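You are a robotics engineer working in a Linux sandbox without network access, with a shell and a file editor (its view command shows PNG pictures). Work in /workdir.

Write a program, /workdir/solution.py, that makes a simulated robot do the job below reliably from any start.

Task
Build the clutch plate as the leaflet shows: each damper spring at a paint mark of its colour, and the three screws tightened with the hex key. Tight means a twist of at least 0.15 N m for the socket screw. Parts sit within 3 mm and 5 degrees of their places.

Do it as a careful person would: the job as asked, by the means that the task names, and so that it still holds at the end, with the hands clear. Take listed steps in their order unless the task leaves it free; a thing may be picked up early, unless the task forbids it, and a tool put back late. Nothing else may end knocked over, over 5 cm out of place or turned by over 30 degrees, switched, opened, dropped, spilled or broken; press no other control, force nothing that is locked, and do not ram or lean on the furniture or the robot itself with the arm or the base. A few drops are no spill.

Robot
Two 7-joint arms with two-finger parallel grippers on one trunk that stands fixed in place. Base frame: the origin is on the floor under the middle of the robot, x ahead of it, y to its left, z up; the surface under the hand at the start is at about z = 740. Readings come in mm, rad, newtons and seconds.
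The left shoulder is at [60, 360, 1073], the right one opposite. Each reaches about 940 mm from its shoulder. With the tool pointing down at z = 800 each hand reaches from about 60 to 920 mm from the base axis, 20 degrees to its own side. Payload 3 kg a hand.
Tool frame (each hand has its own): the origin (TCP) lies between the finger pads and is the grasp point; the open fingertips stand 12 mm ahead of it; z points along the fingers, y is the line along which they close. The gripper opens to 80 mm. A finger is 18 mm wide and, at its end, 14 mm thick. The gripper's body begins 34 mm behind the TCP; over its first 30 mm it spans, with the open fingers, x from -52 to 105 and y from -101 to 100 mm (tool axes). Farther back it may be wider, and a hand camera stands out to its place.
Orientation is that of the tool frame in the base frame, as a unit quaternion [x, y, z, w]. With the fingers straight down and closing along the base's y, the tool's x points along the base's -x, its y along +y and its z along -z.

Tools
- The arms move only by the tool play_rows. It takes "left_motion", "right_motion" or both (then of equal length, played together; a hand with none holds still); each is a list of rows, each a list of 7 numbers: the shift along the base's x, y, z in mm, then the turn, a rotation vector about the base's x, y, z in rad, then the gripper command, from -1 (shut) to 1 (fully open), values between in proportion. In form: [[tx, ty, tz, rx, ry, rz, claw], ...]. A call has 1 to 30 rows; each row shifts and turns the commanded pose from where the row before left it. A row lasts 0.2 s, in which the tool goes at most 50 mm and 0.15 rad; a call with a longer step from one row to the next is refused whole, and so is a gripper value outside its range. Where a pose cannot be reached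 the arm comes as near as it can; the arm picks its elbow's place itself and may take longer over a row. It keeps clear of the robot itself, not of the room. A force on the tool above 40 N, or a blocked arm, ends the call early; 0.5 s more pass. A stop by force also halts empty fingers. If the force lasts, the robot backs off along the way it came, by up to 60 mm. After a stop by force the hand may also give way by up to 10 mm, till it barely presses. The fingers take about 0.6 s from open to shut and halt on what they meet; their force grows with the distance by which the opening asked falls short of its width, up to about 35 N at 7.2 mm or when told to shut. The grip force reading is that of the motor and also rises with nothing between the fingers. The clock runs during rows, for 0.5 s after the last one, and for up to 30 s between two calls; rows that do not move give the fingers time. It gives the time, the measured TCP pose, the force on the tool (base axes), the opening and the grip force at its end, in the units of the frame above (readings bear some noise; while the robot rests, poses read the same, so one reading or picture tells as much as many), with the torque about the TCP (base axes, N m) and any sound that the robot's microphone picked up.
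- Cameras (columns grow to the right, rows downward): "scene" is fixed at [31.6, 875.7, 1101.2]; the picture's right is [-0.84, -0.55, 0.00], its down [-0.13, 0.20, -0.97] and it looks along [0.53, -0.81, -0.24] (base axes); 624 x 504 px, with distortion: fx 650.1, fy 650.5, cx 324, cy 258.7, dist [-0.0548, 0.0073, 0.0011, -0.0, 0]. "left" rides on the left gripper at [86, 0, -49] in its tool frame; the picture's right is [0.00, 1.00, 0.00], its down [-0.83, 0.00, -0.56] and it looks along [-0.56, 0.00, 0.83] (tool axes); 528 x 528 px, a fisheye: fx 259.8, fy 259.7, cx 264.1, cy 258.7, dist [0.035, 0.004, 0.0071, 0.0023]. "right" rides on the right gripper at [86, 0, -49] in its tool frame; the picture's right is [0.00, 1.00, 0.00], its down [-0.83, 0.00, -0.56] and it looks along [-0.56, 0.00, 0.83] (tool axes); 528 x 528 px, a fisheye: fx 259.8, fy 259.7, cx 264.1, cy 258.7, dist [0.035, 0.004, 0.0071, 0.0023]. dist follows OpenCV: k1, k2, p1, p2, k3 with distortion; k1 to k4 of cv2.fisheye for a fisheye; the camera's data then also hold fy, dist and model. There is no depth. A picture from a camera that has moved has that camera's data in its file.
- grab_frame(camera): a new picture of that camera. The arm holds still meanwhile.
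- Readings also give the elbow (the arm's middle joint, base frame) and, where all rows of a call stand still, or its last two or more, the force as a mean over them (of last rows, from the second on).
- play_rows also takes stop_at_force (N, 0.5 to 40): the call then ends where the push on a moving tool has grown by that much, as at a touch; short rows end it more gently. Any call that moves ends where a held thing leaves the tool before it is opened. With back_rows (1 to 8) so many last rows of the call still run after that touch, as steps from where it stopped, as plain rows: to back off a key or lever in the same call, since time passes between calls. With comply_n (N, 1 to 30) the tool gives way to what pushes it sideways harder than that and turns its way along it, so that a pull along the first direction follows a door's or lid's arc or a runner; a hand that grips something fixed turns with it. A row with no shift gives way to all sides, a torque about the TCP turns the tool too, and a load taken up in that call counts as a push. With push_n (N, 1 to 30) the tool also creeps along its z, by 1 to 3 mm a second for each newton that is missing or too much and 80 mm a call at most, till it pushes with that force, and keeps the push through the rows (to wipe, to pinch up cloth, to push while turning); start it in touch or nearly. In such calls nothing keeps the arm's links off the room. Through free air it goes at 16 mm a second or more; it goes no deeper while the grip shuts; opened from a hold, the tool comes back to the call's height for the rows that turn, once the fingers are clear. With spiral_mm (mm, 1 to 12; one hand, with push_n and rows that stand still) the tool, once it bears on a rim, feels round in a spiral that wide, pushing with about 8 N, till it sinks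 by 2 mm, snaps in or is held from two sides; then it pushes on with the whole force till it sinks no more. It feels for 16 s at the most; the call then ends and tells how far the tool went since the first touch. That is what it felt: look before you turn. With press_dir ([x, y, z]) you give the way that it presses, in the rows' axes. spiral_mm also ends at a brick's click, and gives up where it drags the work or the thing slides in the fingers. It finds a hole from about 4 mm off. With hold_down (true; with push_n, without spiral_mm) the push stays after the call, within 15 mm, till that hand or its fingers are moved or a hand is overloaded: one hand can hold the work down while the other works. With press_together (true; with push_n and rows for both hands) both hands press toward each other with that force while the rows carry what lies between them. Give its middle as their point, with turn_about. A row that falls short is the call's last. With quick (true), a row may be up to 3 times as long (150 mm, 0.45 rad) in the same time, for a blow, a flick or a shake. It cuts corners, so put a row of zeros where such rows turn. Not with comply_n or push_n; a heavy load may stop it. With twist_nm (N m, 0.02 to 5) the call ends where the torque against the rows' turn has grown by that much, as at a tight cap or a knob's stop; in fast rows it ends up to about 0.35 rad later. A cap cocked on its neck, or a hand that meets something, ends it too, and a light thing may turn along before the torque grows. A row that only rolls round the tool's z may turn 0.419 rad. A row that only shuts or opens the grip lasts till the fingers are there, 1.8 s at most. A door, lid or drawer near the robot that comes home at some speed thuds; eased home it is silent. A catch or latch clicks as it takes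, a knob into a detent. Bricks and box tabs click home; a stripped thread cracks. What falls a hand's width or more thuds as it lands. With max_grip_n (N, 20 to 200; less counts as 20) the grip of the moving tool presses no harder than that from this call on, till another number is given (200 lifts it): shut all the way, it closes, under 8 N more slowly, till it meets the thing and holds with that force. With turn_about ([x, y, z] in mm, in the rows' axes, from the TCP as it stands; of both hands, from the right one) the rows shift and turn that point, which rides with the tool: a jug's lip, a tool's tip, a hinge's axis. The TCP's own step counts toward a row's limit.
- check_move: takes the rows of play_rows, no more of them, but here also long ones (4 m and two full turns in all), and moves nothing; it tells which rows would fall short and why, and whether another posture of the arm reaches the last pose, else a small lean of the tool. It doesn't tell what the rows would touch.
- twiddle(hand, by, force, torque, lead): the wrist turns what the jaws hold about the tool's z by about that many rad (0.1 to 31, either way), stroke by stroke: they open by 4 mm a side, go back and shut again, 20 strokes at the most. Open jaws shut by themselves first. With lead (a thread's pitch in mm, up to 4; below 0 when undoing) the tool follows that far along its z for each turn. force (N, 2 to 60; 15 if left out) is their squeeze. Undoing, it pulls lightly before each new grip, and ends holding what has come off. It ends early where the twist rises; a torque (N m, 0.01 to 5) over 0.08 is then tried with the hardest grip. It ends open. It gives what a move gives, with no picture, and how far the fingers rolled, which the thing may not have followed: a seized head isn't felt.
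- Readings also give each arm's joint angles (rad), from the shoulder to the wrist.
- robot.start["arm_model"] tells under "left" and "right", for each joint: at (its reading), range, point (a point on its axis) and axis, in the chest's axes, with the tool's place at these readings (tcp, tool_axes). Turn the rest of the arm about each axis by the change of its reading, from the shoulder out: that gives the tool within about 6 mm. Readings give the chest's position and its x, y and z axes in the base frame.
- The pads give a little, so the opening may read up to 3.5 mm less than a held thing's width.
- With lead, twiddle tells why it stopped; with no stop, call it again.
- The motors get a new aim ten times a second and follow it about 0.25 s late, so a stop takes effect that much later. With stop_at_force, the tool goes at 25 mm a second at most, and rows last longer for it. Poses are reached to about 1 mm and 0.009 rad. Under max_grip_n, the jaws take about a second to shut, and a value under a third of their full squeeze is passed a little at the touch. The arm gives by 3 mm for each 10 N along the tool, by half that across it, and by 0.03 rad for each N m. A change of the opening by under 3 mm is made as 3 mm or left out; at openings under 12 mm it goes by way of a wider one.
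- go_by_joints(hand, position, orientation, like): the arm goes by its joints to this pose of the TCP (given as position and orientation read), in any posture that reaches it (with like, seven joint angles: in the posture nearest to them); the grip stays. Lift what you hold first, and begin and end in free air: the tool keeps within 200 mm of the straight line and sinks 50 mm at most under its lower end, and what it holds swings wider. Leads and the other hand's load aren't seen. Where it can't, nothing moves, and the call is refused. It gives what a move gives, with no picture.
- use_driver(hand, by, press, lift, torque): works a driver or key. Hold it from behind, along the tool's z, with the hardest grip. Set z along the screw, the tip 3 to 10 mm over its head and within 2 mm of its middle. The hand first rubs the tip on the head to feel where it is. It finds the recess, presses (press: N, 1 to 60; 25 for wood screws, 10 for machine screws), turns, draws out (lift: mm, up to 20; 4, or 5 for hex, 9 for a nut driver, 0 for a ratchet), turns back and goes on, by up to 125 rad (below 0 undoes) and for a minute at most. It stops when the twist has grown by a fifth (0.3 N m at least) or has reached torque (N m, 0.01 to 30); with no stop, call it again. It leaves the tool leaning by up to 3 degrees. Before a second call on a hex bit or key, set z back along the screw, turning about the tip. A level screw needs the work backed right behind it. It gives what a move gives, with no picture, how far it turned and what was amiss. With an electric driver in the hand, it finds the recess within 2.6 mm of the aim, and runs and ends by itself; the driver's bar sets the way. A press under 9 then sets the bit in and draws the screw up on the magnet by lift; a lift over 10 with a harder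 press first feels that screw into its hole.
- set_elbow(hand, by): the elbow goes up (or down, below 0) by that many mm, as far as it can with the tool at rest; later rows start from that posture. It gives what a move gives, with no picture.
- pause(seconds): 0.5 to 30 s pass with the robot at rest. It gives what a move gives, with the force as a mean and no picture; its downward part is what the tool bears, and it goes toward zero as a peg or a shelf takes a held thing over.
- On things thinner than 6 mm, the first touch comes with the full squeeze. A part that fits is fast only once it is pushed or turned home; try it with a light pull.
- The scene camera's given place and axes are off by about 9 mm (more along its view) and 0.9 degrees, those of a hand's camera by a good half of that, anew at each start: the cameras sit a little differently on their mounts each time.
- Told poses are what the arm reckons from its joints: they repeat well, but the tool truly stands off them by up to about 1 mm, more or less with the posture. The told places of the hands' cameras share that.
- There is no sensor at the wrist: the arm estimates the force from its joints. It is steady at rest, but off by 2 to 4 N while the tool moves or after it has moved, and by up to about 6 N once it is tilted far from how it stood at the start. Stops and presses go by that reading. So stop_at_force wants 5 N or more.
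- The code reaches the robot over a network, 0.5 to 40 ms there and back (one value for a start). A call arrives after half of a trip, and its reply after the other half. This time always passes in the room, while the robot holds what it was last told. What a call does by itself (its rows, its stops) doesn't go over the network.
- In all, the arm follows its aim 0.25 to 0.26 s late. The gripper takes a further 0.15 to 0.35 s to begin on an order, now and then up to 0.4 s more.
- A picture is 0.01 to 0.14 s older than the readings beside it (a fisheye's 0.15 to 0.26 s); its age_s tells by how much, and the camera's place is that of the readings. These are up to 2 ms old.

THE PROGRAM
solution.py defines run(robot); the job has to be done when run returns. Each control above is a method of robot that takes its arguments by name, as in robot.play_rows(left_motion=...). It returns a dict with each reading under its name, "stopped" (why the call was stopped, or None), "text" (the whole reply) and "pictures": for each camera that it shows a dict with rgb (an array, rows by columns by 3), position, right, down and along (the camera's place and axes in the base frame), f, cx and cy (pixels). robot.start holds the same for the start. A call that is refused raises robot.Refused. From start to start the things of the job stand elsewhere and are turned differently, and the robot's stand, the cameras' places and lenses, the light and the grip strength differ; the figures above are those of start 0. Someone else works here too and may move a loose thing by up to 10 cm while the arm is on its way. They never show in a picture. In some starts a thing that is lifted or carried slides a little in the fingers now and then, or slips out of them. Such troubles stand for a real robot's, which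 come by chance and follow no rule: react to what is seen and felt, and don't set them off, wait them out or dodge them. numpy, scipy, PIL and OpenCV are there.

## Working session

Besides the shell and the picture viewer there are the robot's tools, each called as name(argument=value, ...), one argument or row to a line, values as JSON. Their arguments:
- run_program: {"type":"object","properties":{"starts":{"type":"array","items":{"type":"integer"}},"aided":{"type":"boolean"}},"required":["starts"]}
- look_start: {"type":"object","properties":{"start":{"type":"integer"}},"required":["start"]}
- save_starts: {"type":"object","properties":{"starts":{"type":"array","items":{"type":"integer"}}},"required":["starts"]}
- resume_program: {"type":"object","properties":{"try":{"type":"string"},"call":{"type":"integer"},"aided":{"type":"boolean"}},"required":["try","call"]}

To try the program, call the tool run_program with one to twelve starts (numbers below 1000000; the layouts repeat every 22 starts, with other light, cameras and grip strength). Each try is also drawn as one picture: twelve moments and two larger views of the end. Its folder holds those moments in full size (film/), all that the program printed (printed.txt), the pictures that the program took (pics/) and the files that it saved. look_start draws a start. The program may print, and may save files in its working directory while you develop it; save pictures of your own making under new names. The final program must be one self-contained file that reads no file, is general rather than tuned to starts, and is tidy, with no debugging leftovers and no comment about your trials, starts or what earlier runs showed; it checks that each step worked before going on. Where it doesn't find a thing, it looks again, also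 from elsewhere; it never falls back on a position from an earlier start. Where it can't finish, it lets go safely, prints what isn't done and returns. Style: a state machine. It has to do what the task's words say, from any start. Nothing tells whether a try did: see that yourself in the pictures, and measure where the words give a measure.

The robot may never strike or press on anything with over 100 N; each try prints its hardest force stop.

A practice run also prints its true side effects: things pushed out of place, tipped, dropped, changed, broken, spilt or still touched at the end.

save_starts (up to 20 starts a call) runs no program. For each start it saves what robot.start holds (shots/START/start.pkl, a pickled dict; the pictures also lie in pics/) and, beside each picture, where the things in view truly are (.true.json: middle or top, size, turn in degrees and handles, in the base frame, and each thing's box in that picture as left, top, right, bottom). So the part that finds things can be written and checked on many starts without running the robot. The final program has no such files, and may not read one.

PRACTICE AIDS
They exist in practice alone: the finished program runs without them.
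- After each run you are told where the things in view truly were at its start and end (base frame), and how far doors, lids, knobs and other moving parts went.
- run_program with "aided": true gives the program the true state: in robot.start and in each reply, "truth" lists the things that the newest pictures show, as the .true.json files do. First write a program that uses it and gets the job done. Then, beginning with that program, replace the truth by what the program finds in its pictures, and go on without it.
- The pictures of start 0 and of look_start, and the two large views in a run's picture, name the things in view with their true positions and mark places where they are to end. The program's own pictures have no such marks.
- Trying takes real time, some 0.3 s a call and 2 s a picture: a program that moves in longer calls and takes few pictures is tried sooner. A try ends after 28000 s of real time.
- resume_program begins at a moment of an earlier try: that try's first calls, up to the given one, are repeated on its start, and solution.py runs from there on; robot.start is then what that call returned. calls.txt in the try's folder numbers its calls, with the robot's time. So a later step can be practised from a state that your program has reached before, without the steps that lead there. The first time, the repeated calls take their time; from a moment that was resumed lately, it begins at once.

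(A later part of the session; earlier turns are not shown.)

```bash
cd /workdir; wc -l src/*.py; cat src/a_head.py; ls runs | tail -30
```

```text
  120 src/a_head.py
  211 src/b_vision.py
  207 src/c_shapes.py
  118 src/d_parts.py
  145 src/e_room.py
  295 src/f_arm.py
  689 src/h_job.py
 1785 total
"""Builds the clutch plate: washer, hub, springs, washer, preload ring, cover and three screws.

Lengths are in mm and angles in rad. A pose is a 4 x 4 matrix in the base frame. Places on the
assembly board are given from the middle of the clutch disc's top face."""

from collections import namedtuple
from contextlib import suppress
from functools import lru_cache
from itertools import product, takewhile

import cv2
import numpy as np
from numpy.lib.stride_tricks import sliding_window_view
from scipy import ndimage
from scipy.optimize import least_squares
from scipy.spatial.transform import Rotation

X, Y, Z = np.eye(3)


class Trouble(Exception):
    """A step did not work."""


class Missed(Trouble):
    """A thing was not seen or cannot be reached; nothing has been touched."""


# ---------------------------------------------------------------- geometry

def frame(position=(0, 0, 0), turn=(0, 0, 0)):
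    """Pose from a position and a rotation vector."""
    pose = np.eye(4)
    pose[:3, :3] = cv2.Rodrigues(np.array(turn, float))[0]
    pose[:3, 3] = position
    return pose


def inverse(pose):
    return np.linalg.inv(pose)


def carry(pose, points):
    return np.asarray(points) @ pose[:3, :3].T + pose[:3, 3]


def place_of(pose):
    return pose[..., :3, 3]


def rotation_of(pose):
    return Rotation.from_matrix(pose[:3, :3]).as_rotvec()


def shifted(pose, shift):
    return frame(shift) @ pose


def raised(pose, level):
    return shifted(pose, max(0, level - pose[2, 3]) * Z)


def spun(pose, angle, point):
    """The pose turned about the upright through a point."""
    return frame(point, angle * Z) @ frame(-point) @ pose


def attitude(yaw, rise):
    """Pose whose x axis has this heading and rises by this angle."""
    return frame(turn=yaw * Z) @ frame(turn=-rise * Y)


def slant_of(tool):
    """How far the fingers are from pointing straight down."""
    return np.arccos(np.clip(-tool[..., 2, 2], -1, 1))


def hand_pose(position, yaw=0.0, pitch=0.0, roll=0.0):
    """Tool pose with the fingers down; at yaw 0 the camera is on the robot's side."""
    return frame(position, yaw * Z) @ frame(turn=pitch * Y) @ frame(turn=roll * X) @ frame(turn=np.pi * Y)


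def dot(a, b):
    return (a * b).sum(-1)


def length(vector):
    return np.linalg.norm(vector, axis=-1)


def unit(vector):
    return vector / (length(vector)[..., None] + 1e-12)


def heading(angle):
    angle = np.asarray(angle, float)
    return np.stack([np.cos(angle), np.sin(angle), 0 * angle], -1)


def bearing(vector):
    return np.arctan2(vector[1], vector[0])


def wrapped(angle, period=2 * np.pi):
    return (angle + period / 2) % period - period / 2


def round_the_clock(count):
    return np.arange(count) * 2 * np.pi / count


def apart(a, b):
    """Level distance between two poses."""
    return length((place_of(a) - place_of(b))[..., :2])


def turn_between(a, b):
    return np.arccos(np.clip(((a * b)[..., :3, :3].sum((-1, -2)) - 1) / 2, -1, 1))


028_start226
028_start227
028_start230
028_start232
028_start235
028_start237
028_start238
028_start241
029_start242
029_start243
029_start244
029_start245
029_start248
029_start250
029_start251
029_start253
029_start256
029_start258
030_start300
030_start301
030_start302
030_start303
030_start304
030_start305
030_start306
030_start307
030_start308
030_start309
030_start310
030_start311
```

```bash
cd /workdir; cat src/f_arm.py
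```

```text
# ---------------------------------------------------------------- an arm

PARKS = {'left': (400, 470, 1250), 'right': (400, -360, 1370)}
POST_ROOM = 95  # the hand keeps so far from the upright under either shoulder
HEADROOM = 14  # and so high over all that it passes
Choice = namedtuple('Choice', 'cost pose hold part', defaults=[None] * 3)
NO_CHOICE = Choice(np.inf)


def cost_of(choice):
    return choice.cost


class Arm:
    """One arm with its gripper and its camera."""

    def __init__(self, robot, side):
        self.robot, self.side, self.room = robot, side, None
        model, start = robot.start['arm_model'][side], robot.start
        chest = np.array(start['chest axes']).T
        self.pivots = start['chest position'] + np.array(model['point']) @ chest.T
        self.axes = unit(np.array(model['axis']) @ chest.T)
        self.limits, self.zero = np.array(model['range']), np.array(model['at'])
        self.home = frame(start['chest position'] + chest @ model['tcp'],
                          Rotation.from_matrix(chest @ np.array(model['tool_axes']).T).as_rotvec())
        self.mirror = np.array([model['axis'][0][2], 1] * 4)[:7].round()
        self.note(start)
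        self.goal, self.opening = self.pose, 80
        self.mount, self.gain = inverse(self.pose) @ told_pose(start['pictures'][side]), 1.0
        self.disc = None  # the disc as this arm sees it
        self.load = None  # the part in the jaws, with its pose in the tool frame
        self.failures = []  # poses that were tried in vain

    def note(self, reply):
        self.stopped = reply.get('stopped')
        turn = Rotation.from_quat(reply[self.side + '_orientation']).as_rotvec()
        self.pose = frame(reply[self.side + '_position'], turn)
        self.joints = np.array(reply[self.side + '_joint angles'])
        self.width, self.elbow = reply[self.side + '_width'], np.array(reply[self.side + '_elbow'])

    # ---- kinematics

    def reach(self, joints):
        """The tool's pose at these joint angles."""
        pose = np.eye(4)
        for pivot, axis, angle in zip(self.pivots, self.axes, joints - self.zero):
            pose = pose @ frame(pivot, axis * angle) @ frame(-pivot)
        return pose @ self.home

    def postures(self, pose):
        """Joint angles that give the pose, over the range of the last joint, and how strained each is.

        Only postures with the elbow on top count: those are the ones that the arm keeps by itself."""
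        x, y, z, p = pose[:3].T
        q7 = np.linspace(*self.limits[6], 230) * self.mirror[6]
        u = np.outer(np.sin(q7), y) - np.outer(np.cos(q7), x)
        v = p - 207 * z - 88 * u - self.pivots[0]
        with np.errstate(invalid='ignore'):
            q4 = 0.467 + np.arccos((dot(v, v) - 326.6 ** 2 - 392.8 ** 2) / (2 * 326.6 * 392.8))
            c4, s4 = np.cos(q4), np.sin(q4)
            along = 384 + 316 * c4 + 82.5 * s4
            q6 = np.arctan2(dot(v, u), v @ z) - np.arccos(along / np.hypot(dot(v, u), v @ z))
        a5 = np.outer(np.cos(q6), z) + np.sin(q6)[:, None] * u
        e5 = (v - along[:, None] * a5) / (82.5 * c4 - 82.5 - 316 * s4)[:, None]
        a4, a6 = np.cross(a5, e5), np.cross(u, z)
        a3 = c4[:, None] * a5 - s4[:, None] * e5
        lean = np.where(dot(np.cross(Z, a3), a4) < 0, -1, 1)
        q1 = np.arctan2(lean * a3[:, 1], lean * a3[:, 0])
        q2 = lean * np.arccos(np.clip(a3[:, 2], -1, 1))
        a2 = heading(q1 + np.pi / 2)
        q3 = np.arctan2(dot(np.cross(a2, a4), a3), dot(a2, a4))
        q5 = np.arctan2(dot(np.cross(a4, a6), a5), dot(a4, a6))
        joints = np.c_[q1, q2, q3, q4, q5, q6, q7] * self.mirror
        slack = np.c_[joints - self.limits[:, 0], self.limits[:, 1] - joints, q4 - 0.65, joints[:, 6] + 3.5].min(1)
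        elbow = self.pivots[0] + 316 * a3 + 82.5 * np.cross(a4, a3)
        gap = elbow[:, 1] - self.room.at((0, WALL), 0)[1]
        strain = q3 ** 2 + q5 ** 2 + 0.12 / np.maximum(slack, 0.01) + (np.maximum(200 - gap, 0) / 40) ** 2
        wrist = v + self.pivots[0]
        clear = (gap > 150) & (wrist[:, 2] > np.where(length(wrist - self.room.at(KEY_STAND, 860)) < 130, 940, 880))
        natural = (np.abs(a4[:, 2]) < 0.05) & (np.abs(q3) < 1.2) & (np.abs(q5) < 1.6)
        return joints, np.where((slack > 0.08) & clear & natural, strain, np.inf)

    def strain(self, pose):
        """How hard it is to reach a pose and to rise from it. Near the shoulder the hand must be able to rise far."""
        posts = self.pivots[0][:2] * [[1, 1], [1, -1]]
        if length(carry(pose, hand_points(24))[:, None, :2] - posts).min() < POST_ROOM:
            return np.inf
        near = length(place_of(pose) - self.pivots[0]) < 600
        return max(self.postures(shifted(pose, lift * Z))[1].min() for lift in (0, 45, 140)[:2 + near])

    def points(self):
        return hand_with(self.load, max(self.opening, self.width))

    def choose(self, options, points, maps, limit=np.inf):
        """The cheapest pose that the arm reaches and where these points of the hand have room.

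        An option may hold a whole stack of poses."""
        stacks = [np.reshape(option.pose, (-1, 4, 4)) for option in options]
        owners, poses = np.repeat(np.arange(len(options)), list(map(len, stacks))), np.vstack(stacks)
        costs = np.hstack([option.cost + 4 * slant_of(stack) for option, stack in zip(options, stacks)])
        costs += sum(4 * ((apart(poses, other) < 4) & (turn_between(poses, other) < 0.2)) for other in self.failures)
        hopeful = np.flatnonzero((costs < limit) & (slant_of(poses) < 1.32))
        samples = points[::37] @ poses[hopeful, :3, :3].transpose(0, 2, 1) + place_of(poses[hopeful])[:, None]
        best = NO_CHOICE
        for index in sorted(hopeful[self.room.headroom(maps[-1][0], samples) > 0.2], key=costs.__getitem__):
            pose, cost = poses[index], costs[index]
            if cost >= limit:
                break
            cloud = carry(pose, points)
            cost += next((crowding for heights, crowding in maps if self.room.headroom(heights, cloud) > 0.2), np.inf)
            if cost < limit:
                cost += self.strain(pose)
            if cost < limit:
                best, limit = options[owners[index]]._replace(cost=cost, pose=pose), cost
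        return best

    def stroke(self, pose, heights):
        """The widest clockwise turn about the upright through the tool: the pose that it begins in, and its angle."""
        poses, joints = [spun(pose, -angle, place_of(pose)) for angle in round_the_clock(36)], np.full((36, 7), np.nan)
        for index, turned_pose in enumerate(poses):
            postures, strains = self.postures(turned_pose)
            if self.strain(turned_pose) < 2.5 and self.room.headroom(heights, carry(turned_pose, hand_points(24))) > 0.2:
                joints[index] = postures[strains.argmin()]
        links = (np.abs(np.roll(joints, -1, 0) - joints).max(1) < 0.4) & (np.abs(joints[:, 6]) < 2.6)
        runs = [np.argmin(np.r_[np.roll(links, -index), False]) for index in range(36)]
        return poses[np.argmax(runs)], max(runs) * np.pi / 18

    # ---- motion

    def play(self, rows, **options):
        for first in range(0, len(rows), 30):
            motion = [[*map(float, row), self.opening / 40 - 1] for row in rows[first:first + 30]]
            self.note(self.robot.play_rows(**{self.side + '_motion': motion}, **options))
            if self.stopped:
                self.goal = self.pose
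                return False
        return True

    def follow(self, poses, **options):
        """Move through the poses, a row each. Tells whether the move ran to its end."""
        rows = [np.r_[place_of(after) - place_of(before), rotation_of(after @ inverse(before))]
                for before, after in zip([self.goal, *poses], poses)]
        self.goal = poses[-1]
        done = self.play(rows, **options)
        if 'push_n' in options:
            self.goal = shifted(self.goal, (self.pose[2, 3] - self.goal[2, 3] - 0.3 * options['push_n']) * Z)
        return done

    def slide(self, pose, step=30.0, **options):
        """Move in a straight line."""
        shift, turn = place_of(pose) - place_of(self.goal), rotation_of(pose @ inverse(self.goal))
        count = int(np.ceil(max(length(shift) / step, length(turn) / 0.14, 1)))
        return self.follow([frame(place_of(self.goal) + share * shift, share * turn) @ frame(-place_of(self.goal)) @ self.goal
                            for share in np.arange(1, count + 1) / count], **options)

    def turn(self, angle, point, lead=0.0, step=0.14, **options):
        """Turn clockwise about the upright through a point, sinking by the lead for each full turn."""
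        count = int(np.ceil(abs(angle) / step))
        return self.follow([shifted(spun(self.goal, -part, point), -lead * part / (2 * np.pi) * Z)
                            for part in angle * np.arange(1, count + 1) / count], **options)

    def glide(self, pose, step=30.0):
        """Move in a straight line through free air."""
        if not self.slide(pose, step) or length(place_of(self.pose) - place_of(pose)) > 5:
            raise Trouble(f'the {self.side} arm did not get to its place')

    def feel(self, pose, force=7.0, step=3.0):
        """Move gently till the hand meets something. Returns the way that was left to go."""
        self.slide(pose, step, stop_at_force=force)
        return length(place_of(self.pose) - place_of(pose))

    def lift(self, height, step=15.0):
        self.glide(shifted(self.goal, height * Z), step)

    def wait(self, seconds):
        self.note(self.robot.pause(seconds=seconds))

    def grip(self, opening):
        if opening != self.opening:
            self.opening = opening
            self.play([np.zeros(6)])

    def travel(self, pose):
        """Go to a pose, as low as the things on the way allow.

        A load is carried in slow rows, unless the arm folds up: rows would then swing the elbow out."""
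        if apart(pose, self.goal) < 2 and turn_between(pose, self.goal) < 0.05:
            return self.glide(pose, 20)
        if abs(self.joints[2]) > 1.7:
            self.untwist()
        heights = self.room.heights(18, self.room.loose)
        start, end, first, last = self.route(pose, heights)
        self.failures.append(pose)
        gently = self.load and max(slant_of(start), slant_of(end)) < 0.6 and last[1] > 0.2
        if not gently:
            self.climb(start)
        if gently or not self.swing(end, last):
            self.trace(self.way(start, end, first, last), pose, heights)
            if np.abs(self.joints - last).max() > 0.6 or length(place_of(self.pose) - place_of(self.goal)) > 5:
                self.slide(end, 20)
                self.swing(end, last)
        if length(place_of(self.pose) - place_of(pose)) > 1.5:
            self.glide(pose, 20)
        self.failures.pop()

    def climb(self, pose):
        if pose[2, 3] > self.goal[2, 3] + 1:
            self.glide(pose, 20)

    def raise_elbow(self):
        """Draw the elbow up and away if it has swung towards the wall."""
        if self.elbow[1] < self.room.at((0, WALL), 0)[1] + 130:
            self.note(self.robot.set_elbow(hand=self.side, by=100))

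    def untwist(self):
        """Bring a twisted upper arm back to its usual posture, high up where the hand has room to swing."""
        pose = hand_pose((520, PARKS[self.side][1] / 2, 1150))
        postures, strains = self.postures(pose)
        self.slide(raised(self.goal, 1050))
        self.slide(shifted(self.goal, place_of(pose) - place_of(self.goal)))
        self.swing(pose, postures[strains.argmin()])

    def route(self, pose, heights):
        """The lowest free way by the joints to a pose: its two ends, and the joint angles there."""
        start, first, end, last, points = self.goal, self.joints, None, None, self.points()
        for level in range(780, 1200, 20):
            (starts, early), (ends, late) = (self.postures(raised(each, level)) for each in (self.goal, pose))
            if level > self.goal[2, 3] and early.min() < np.inf:
                start, first = raised(self.goal, level), starts[np.nanargmin(early + length(starts - self.joints) ** 2)]
            if late.min() < np.inf:
                end, last = raised(pose, level), ends[late.argmin()]
            if end is not None and all(self.room.headroom(heights, carry(self.reach(joints), points)) > HEADROOM
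                                       for joints in np.linspace(first, last, 16)):
                return start, end, first, last
        self.failures.append(pose)
        raise Missed(f'the {self.side} arm has no free way')

    def swing(self, pose, joints):
        """Go to a pose by the joints. Tells whether the robot found a way."""
        turn = Rotation.from_matrix(pose[:3, :3]).as_quat()
        try:
            self.note(self.robot.go_by_joints(hand=self.side, position=place_of(pose).tolist(),
                                              orientation=turn.tolist(), like=joints.tolist()))
        except self.robot.Refused:
            return False
        self.goal = self.pose if self.stopped else pose
        if self.stopped:
            raise Trouble(f'the {self.side} arm was stopped on its way')
        return True

    def way(self, start, end, first, last):
        """The poses that the tool goes through between two postures."""
        errors = [inverse(self.reach(joints)) @ pose for joints, pose in ((first, start), (last, end))]
        errors = [np.r_[place_of(error), 100 * rotation_of(error)] for error in errors]
        return np.array([moved(self.reach(joints), error)
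                         for joints, error in zip(np.linspace(first, last, 300), np.linspace(*errors, 300))])

    def trace(self, poses, goal, heights):
        """Follow a way in short rows, climbing only where something stands, so that what slips does not fall far."""
        steps = np.maximum(length(np.diff(place_of(poses), axis=0)) / 24, turn_between(poses[1:], poses[:-1]) / 0.12)
        rows, points = np.r_[0, np.cumsum(steps)], self.points()
        spare = np.minimum([self.room.headroom(heights, carry(pose, points)) - HEADROOM for pose in poses],
                           poses[:, 2, 3] - np.linspace(self.goal[2, 3], goal[2, 3], len(poses)))
        poses[:, 2, 3] -= (spare + 15 * np.abs(rows - rows[:, None])).min(1)
        self.climb(poses[0])
        if not self.follow([*poses[1:][np.diff(rows // 1) > 0], poses[-1]]):
            raise Trouble(f'the {self.side} arm was stopped on its way')

    def park(self):
        self.travel(hand_pose(PARKS[self.side]))

    # ---- sight

    def look(self):
        self.wait(0.5)
        picture = self.robot.grab_frame(camera=self.side)['pictures'][self.side]
        return View(picture, self.pose @ self.mount, self.gain)

    def look_at(self, point, height, yaw=0.0, insist=0.3, slant=0.2, aside=0.0):
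        """Take a picture of a point from a height; slant and aside set the camera off, as shares of the height."""
        options = []
        for turn in wrapped(round_the_clock(12)):
            sight = carry(frame(turn=(yaw + turn) * Z), (slant, aside, -1))
            for pitch, roll, _ in [0 * Z, *0.2 * heading(round_the_clock(8)), *0.4 * heading(round_the_clock(8))]:
                pose = hand_pose(point - height * sight, yaw + turn, pitch, roll) @ frame(-place_of(self.mount))
                askew = np.arccos(min(1, unit(sight) @ (pose @ self.mount)[:3, 2]))
                cost = insist * abs(turn) + 2 * np.hypot(pitch, roll) + 20 * max(0, askew - 0.55)
                options += [Choice(cost + back / 25, shifted(pose, -back * sight)) for back in (0, 50, 120)]
        pose = self.choose(options, self.points(), self.room.maps(self.room.loose, [20])).pose
        if pose is None:
            raise Missed(f'the {self.side} camera cannot be brought there')
        self.travel(pose)
        return self.look()
```

```bash
cd /workdir; sed -n 1,330p src/h_job.py
```

```text
# ---------------------------------------------------------------- the job

LOOKOUTS = {'left': [(-50, 310), (60, 400), (-120, 420), (-20, 0), (-120, 150), (-70, -200)],
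            'right': [(-70, -240), (60, -340), (-120, -380), (-20, 0), (-120, -100), (-70, 200)]}
SEARCH = [0 * X, *0.9 * heading(round_the_clock(6)), *1.7 * heading(round_the_clock(12))]
SIDEWAYS = (0, 1, 1, 0, 0, 0)
HEAD_TOP = 10 * X  # the top of a screw in its own frame
SEATED_HEAD = 802.6  # its level when the screw is home
LEFT_FOR_KEY = 1.6  # how far above that the fingers leave it
SOCKET_DEPTH = 4.9
TWIST = 0.3
CLUTTER_RADIUS = 100  # within it, the plate has dark openings that look like screws
PATIENCE = 12  # setbacks that one step may have


def measure(room, part, views):
    """The pose of a part from several views; the first of them gave its rough place."""
    if part.kind is SCREW:
        return measure_screw(room, part, views)
    shape, eye = part.kind.shape, views[0].eye
    pose, share = fit(views, shape, part.pose, shape.play)
    if share < shape.sure:
        turns = [frame(turn=rotation_of(part.pose)) @ lean for lean in (frame(), *shape.leans)]
        starts = [along_sight(frame(place_of(part.pose)) @ turn, eye, resting(part.kind, 0 * Z, turn, level)[2, 3])
                  for level in room.surfaces(part) for turn in turns]
        rough = sorted((fit(views, shape, start, shape.play, (6, 3)) for start in starts), key=lambda item: -item[1])
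        fine = [fit(views, shape, start, shape.play) for start, _ in rough[:4]]
        pose, share = max([(pose, share), *fine], key=lambda item: item[1])
    return confirm(room.seated(Part(part.kind, shape.steadied(pose))), shape, views)


def measure_screw(room, part, views):
    for hole in room.holes():
        if apart(hole, part.pose) < 9:
            pose, share = fit(views, SCREW_HEAD, hole, SIDEWAYS, (3, 2))
            if share > SCREW_HEAD.sure:
                return confirm(Part(SCREW, pose), SCREW_HEAD, views)
    levels = room.surfaces(part)
    sunken = COVER_LEVEL - np.array([2, 4]) if COVER_LEVEL < levels.max() + 1 else []
    rough = sweep(views, SCREW.shape, place_of(part.pose), np.r_[levels, sunken])
    pose, share = fit(views, SCREW.shape, rough, SCREW.shape.play, (3, 2, 2))
    if share < 0.42:
        raise Missed('what was sighted is no screw')
    return confirm(room.seated(Part(SCREW, SCREW.shape.steadied(pose))), SCREW.shape, views)


def confirm(part, shape, views):
    """The part at its exact place on its level, if the last view still shows it there."""
    pose = fit(views, shape, part.pose, np.c_[part.pose[:2, :3], np.zeros((2, 3))], (3, 2))[0]
    if fit(views[-1:], shape, pose, [0.3, 0.3, 0.3, 0, 0, 0], (3,))[1] < (0.35 if part.kind is SCREW else 0.18):
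        raise Missed(f'the {part.kind.name} is not where it was seen')
    return Part(part.kind, pose)


def measure_key(view, tool, held):
    """The key's pose in the jaws: slid to where the handle's end shows, and swung to where the tip shows."""
    shape = KEY_SHAFT
    for reaches in ((16, 8, 4, 2), (4, 2)):
        start = fit([view], KEY_HANDLE, tool @ held, (6, 0, 0, 0, 0, 0), reaches)[0] @ UPRIGHT
        shaft, share = fit([view], shape, start, shape.play)
        if share < shape.sure:
            rough = max((fit([view], shape, start @ lean, shape.play, (6, 3)) for lean in shape.leans), key=lambda item: item[1])
            shaft, share = fit([view], shape, rough[0], shape.play)
        if share < shape.sure:
            raise Missed('the tip of the key does not show')
        held = inverse(tool) @ shaft @ inverse(UPRIGHT)
        along = unit(np.cross(Y, held[:3, 2]))
        held[:3, :2] = np.c_[along, np.cross(held[:3, 2], along)]
    return held


def righted(load):
    """The key as it would hang if it had not swung in the jaws."""
    return load._replace(pose=frame(place_of(load.pose), rotation_of(inverse(load.hold.pose))))


def key_on(point, load, yaw=0.0):
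    """The hand's pose with the key upright and its tip at a point."""
    return frame(point + KEY_LENGTH * Z, yaw * Z) @ inverse(load.pose)


class Job:
    """The state machine. Each state is a method that returns the next one."""

    def __init__(self, robot):
        self.robot, self.room = robot, None
        self.faults = (Trouble, robot.Refused, cv2.error, ValueError)  # the last two from views that show nothing to fit
        self.arms = {side: Arm(robot, side) for side in ('left', 'right')}
        self.arm, self.parked = None, set()
        self.todo, self.untightened = [], []
        self.step = None  # the step whose seat the part in hand goes to
        self.target, self.views = None, []  # the grasp that is planned, and the views that it rests on
        self.socket, self.stroke, self.misses = None, 0, 0  # where the key turns, and how far at a time
        self.setbacks, self.lost_at = 0, None
        self.doubts = 0  # how often the part has been checked since it was last taken
        self.vacant = []  # seats that have been felt to be empty since then
        self.record = None  # a view of the closed plate without screws, with the arm and the pose that it is from

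    def use(self, side):
        """Work with this arm, the other being out of the way."""
        for other in self.arms.keys() - self.parked - {side}:
            self.arms[other].park()
        self.arm, self.parked = self.arms[side], self.arms.keys() - {side}
        if self.arm.disc is not None:
            self.room.disc = self.arm.disc
        return self.arm

    # ---- getting ready

    def find_disc(self):
        left = self.arms['left']
        views = [View(picture, told_pose(picture)) for picture in map(self.robot.start['pictures'].get, self.arms)]
        for place in ((520, 200, 1080), (680, 150, 1080), None):
            found = [item for view in views for item in spot(view, WINDOWS, frame((600, 0, DISC_LEVEL)), 260, 3)]
            score, pose = max(found, key=lambda item: item[0], default=(0, None))
            if score > 0.55:
                break
            if place is None:
                raise Trouble('the clutch disc is not in sight')
            left.glide(hand_pose(place))
            views = [left.look()]
        self.room = Room(frame(place_of(pose), wrapped(rotation_of(pose)[2], np.pi / 3) * Z))
        for arm in self.arms.values():
            arm.room = self.room
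        return self.calibrate

    def calibrate(self):
        """Learn where each camera truly sits, and read the paint marks."""
        for side in ('left', 'right'):
            if self.arms[side].disc is not None:
                continue
            arm, views, tools = self.use(side), [], []
            for yaw, slant, aside in ((-1.2, 0.2, 0), (0, 0.35, 0.4), (0, 0.35, -0.4), (1.2, 0.2, 0)):
                views.append(arm.look_at(place_of(self.room.disc), 180 + 15 * self.setbacks, yaw, 2, slant, aside))
                tools.append(arm.pose)
            arm.mount, disc = calibrate(views, tools, arm.mount, self.room.disc)
            bare_steel = np.vstack([radius * heading(round_the_clock(60)) for radius in (32, 72)])
            arm.gain = 100 / np.median([view.colours_at(carry(disc, bare_steel)) for view in views], (0, 1))
            marks = np.median([view.colours_at(carry(disc, MARK_RADIUS * heading(SIXTHS))) for view in views], 0)
            colours = [RED_SPRING if hue(c, RED) > hue(c, YELLOW) else YELLOW_SPRING for c in marks * arm.gain]
            if colours.count(RED_SPRING) != 3:
                raise Trouble('the paint marks cannot be read')
            arm.disc = self.room.disc = disc
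            self.room.built = [Part(KEY, disc @ KEY_IN_STAND)]
            self.todo = leaflet(colours)
        return self.next_step

    def next_step(self):
        self.setbacks, self.doubts, self.vacant = 0, 0, []
        self.room.foot = LEAFLET_FOOT[0]
        for arm in self.arms.values():
            arm.failures = []
        if self.todo and self.todo[0].kind is KEY:
            self.room.loose += [part for part in self.room.built if part.kind is KEY]
            self.room.built = [part for part in self.room.built if part.kind is not KEY]
        return self.find if self.todo else None

    # ---- planning

    def grasp(self, part):
        """The easiest grasp of a part that also lets the hand do the next thing with it."""
        kind, best = part.kind, NO_CHOICE
        maps = self.room.maps(self.room.others(part.pose))
        groups = [[Choice(hold.cost, part.pose @ kind.alike @ hold.pose, hold, part)] for hold in kind.holds]
        stood_up = part.pose[2, 0] > 0.99 and part.pose[2, 3] > DISC_LEVEL
        if kind is SCREW and not stood_up:
            groups += [[Choice(hold.cost, part.pose @ hold.pose, hold, part) for hold in pinches(part.pose, pitch)]
                       for pitch in (0, 0.15, -0.15, 0.3, -0.3, 0.45, -0.45)]
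        for group in groups:
            options = [option._replace(cost=option.cost + self.reluctance(option.pose)) for option in group]
            hold = group[0].hold
            choice = self.arm.choose(options, hand_points(hold.opening, hold.opening - hold.width), maps, min(best.cost, 50))
            if choice is not NO_CHOICE:
                load = Part(kind, inverse(choice.hold.pose), choice.hold)
                cost = choice.cost + self.release(load, best.cost - choice.cost, not stood_up).cost
                best = min(best, choice._replace(cost=cost + (self.effort(load) if kind is KEY else 0)), key=cost_of)
        return best

    def reluctance(self, poses):
        """A cost for turning the hand far, and for a low slant."""
        return 0.1 * turn_between(poses, self.arm.goal) + 100 * (slant_of(poses) > 0.9)

    def open_steps(self, kind):
        """The steps that come next; like parts may go in in any order."""
        return list(takewhile(lambda step: step.kind is kind, self.todo))

    def release(self, load, limit=np.inf, may_rest=True):
        """The easiest pose from which a load can be let go: on its seat, or else where it can be taken better."""
        kind, best, rough = load.kind, NO_CHOICE, load.hold.give > 3
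        if not rough:
            options = []
            for step in self.open_steps(kind):
                poses = self.arm.disc @ step.pose @ kind.alike @ inverse(load.pose)
                options += [Choice(extra / 4 + 100 * (slant_of(poses) > 0.45), shifted(poses, (kind.drop + extra) * Z), part=step)
                            for extra in (0, 2, 6, 8, 11)]
            best = self.arm.choose(options, hand_points(round(load.hold.width + 4)), [(self.room.heights(1), 0)], 50)
        if rough or (kind is SCREW and may_rest):
            for rests in (stands(), beds(kind))[rough:]:
                if min(cost for cost, _ in rests) < min(best.cost, limit):
                    best = min(best, self.put_down(load, rests, min(best.cost, limit)), key=cost_of)
        return best

    def put_down(self, load, rests, limit=np.inf):
        """The easiest pose in which a load can be put down in one of these ways."""
        options = [Choice(cost, shifted(self.arm.disc @ rest, 3 * Z) @ load.kind.alike @ inverse(load.pose))
                   for cost, rest in rests]
        maps = self.room.maps(self.room.loose, (20, 6))
        return self.arm.choose(options, hand_with(load, load.hold.opening), maps, limit)

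    def effort(self, load):
        """A cost for the strokes that the key, so held, needs at the screws."""
        heights = self.room.heights(4)
        poses = [key_on(carry(self.arm.disc @ screw, HEAD_TOP), load) for screw in self.untightened]
        return sum(4 / angle if angle > 1.3 else 50 for _, angle in (self.arm.stroke(pose, heights) for pose in poses))

    def take_aim(self, part):
        self.target = self.grasp(part)
        if self.target is NO_CHOICE:
            raise Missed(f'the {part.kind.name} cannot be grasped there')
        return self.target

    # ---- finding and taking a part

    def note_parts(self, view, centre, half):
        """Bring the room's loose parts up to date within a square."""
        room, wanted = self.room, [step.kind for step in self.todo]
        kinds = {kind.name: kind for kind in wanted if kind is wanted[0] or (kind.pat and kind.side == self.arm.side)}
        room.loose = [part for part in room.loose
                      if part.kind.name not in kinds or np.abs(place_of(part.pose) - centre)[:2].max() > half]
        for kind in kinds.values():
            parts = []
            for part in self.sight(view, kind, centre, half):
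                if self.is_new(part) and all(apart(part.pose, other.pose) > kind.shape.radius for other in parts):
                    parts.append(part)
            room.loose += parts[:wanted.count(kind) + 2 * (kind is SCREW)]

    def sight(self, view, kind, centre, half):
        """What looks like a part of this kind, the clearest first. After a setback a flat part may lean on anything."""
        room, shape, middle = self.room, kind.shape, centre + kind.rest * Z
        if self.setbacks and kind is self.todo[0].kind and isinstance(shape, Plate):
            found = [item for plane in room.rests(shape, centre, half) for item in spot(view, shape, plane, shape.radius / 5)]
            return [Part(kind, pose) for _, pose in sorted(found, key=lambda item: -item[0])]
        found = dark_spots(view, middle, half) if kind is SCREW else spot(view, shape, frame(middle), half)
        parts = [room.settled(Part(kind, pose), view.eye) for _, pose in found]
        return [part for part in parts if kind is not SCREW or apart(part.pose, room.disc) > CLUTTER_RADIUS]

    def is_new(self, part):
        """Whether what was sighted lies on the table and is none of the parts that are built in."""
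        x, back = self.room.on_board(place_of(part.pose))[0], LEAFLET_FOOT[self.setbacks > 0]
        known = [other.pose for other in self.room.built if other.kind is part.kind and part.kind is not WASHER]
        return TABLE_EDGE + 4 < x < back and all(apart(other, part.pose) > 13 for other in known + self.vacant)

    def survey(self, centre):
        y = self.room.on_board(centre)[1]
        arm = self.use(self.arm.side if abs(y) < 160 else 'left' if y > 0 else 'right')
        self.note_parts(arm.look_at(centre, 300), centre, 210)
        if self.setbacks and self.todo[0].kind is SCREW and apart(frame(centre), self.room.disc) < DISC_RADIUS + 60:
            self.search_plate()

    def record_plate(self):
        view = self.arm.look_at(place_of(self.room.disc), 240)
        self.record = view, self.arm.side, self.arm.goal

    def search_plate(self):
        """Among the plate's dark openings, a fallen screw only shows by comparison with the earlier view."""
        room, (before, side, pose) = self.room, self.record
        self.use(side).travel(pose)
        view = self.arm.look()
        for _, pose in dark_spots(view, place_of(room.disc) + SCREW.rest * Z, DISC_RADIUS, before):
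            part = room.settled(Part(SCREW, pose), view.eye)
            if self.is_new(part) and apart(part.pose, room.disc) < DISC_RADIUS:
                room.loose = [part, *room.others(part.pose)]

    def find(self):
        """Look for the next part, farther and farther afield, till one is found that a hand can take."""
        kind, tried = self.todo[0].kind, []
        if kind is SCREW and not self.record:
            self.record_plate()
        for centre in [self.lost_at, *[self.room.at(place, 0) for place in LOOKOUTS[kind.side]]]:
            if centre is not None:
                with suppress(Missed):
                    self.survey(self.room.ground(centre))
            first = self.arm.side if self.setbacks else kind.side
            for side in sorted(self.arms, key=lambda side: (len(self.arms[side].failures) // 2, side != first)):
                parts = [part for part in self.room.loose if part.kind is kind
                         and not any(side == other and apart(pose, part.pose) < 10 for other, pose in tried)]
                if parts:
                    self.use(side)
                for grasp, part in sorted(zip(map(self.grasp, parts), parts), key=self.urgency):
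                    tried.append((side, part.pose))
                    with suppress(Missed):
                        return self.inspect(part, grasp)
        raise Trouble(f'no {kind.name} is within reach')

    def urgency(self, candidate):
        """What lies on the disc is taken first, then what is easiest."""
        grasp, part = candidate
        return apart(part.pose, self.room.disc) > DISC_RADIUS, grasp.cost

    def inspect(self, part, grasp):
        """Look at a part from close by and plan its grasp."""
        arm, room, (kind, pose, _) = self.arm, self.room, part
        yaw = 0 if grasp is NO_CHOICE or kind is SCREW else bearing(-grasp.pose[:3, 0])
        self.views = [arm.look_at(place_of(pose), 150, yaw)]
        self.note_parts(self.views[0], place_of(pose) - kind.rest * Z, 50)
        near = [part for part in room.loose if part.kind is kind and apart(part.pose, pose) < 22]
        if not near and (not self.setbacks or (kind is SCREW and apart(pose, room.disc) > DISC_RADIUS)):
            raise Missed(f'the {kind.name} is not where it was seen')
        rough = min(near, key=lambda part: apart(part.pose, pose), default=part)  # it may lean too much to be spotted
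        if kind is SCREW or grasp is NO_CHOICE or self.setbacks:
            self.views += [arm.look_at(place_of(rough.pose), 100, yaw, 0.6, 0.5, aside) for aside in (0.7, -0.7)]
            part = measure(room, rough, self.views)
            if not self.is_new(part):
                raise Missed(f'what was sighted is no loose {kind.name}')
            room.foot = max(room.foot, room.on_board(place_of(part.pose))[0] + 2)
        else:
            part = Part(kind, fit(self.views, kind.shape, rough.pose, [4, 4, 0, 0, 0, 10])[0])
        room.loose = [part, *[other for other in room.others(part.pose) if other is not rough]]
        self.lost_at = None
        for step in self.open_steps(kind):
            seat = arm.disc @ step.pose
            if apart(seat, part.pose) < 3 and kind is not KEY:
                self.step = step
                if kind is SCREW:
                    return self.run_down
                proud = part.pose[2, 3] - seat[2, 3]
                if self.doubts < (2 if proud < 4 else 1):
                    return self.check
                if proud < 2 and self.grasp(part) is NO_CHOICE:
                    return self.tick_off(seat)
```

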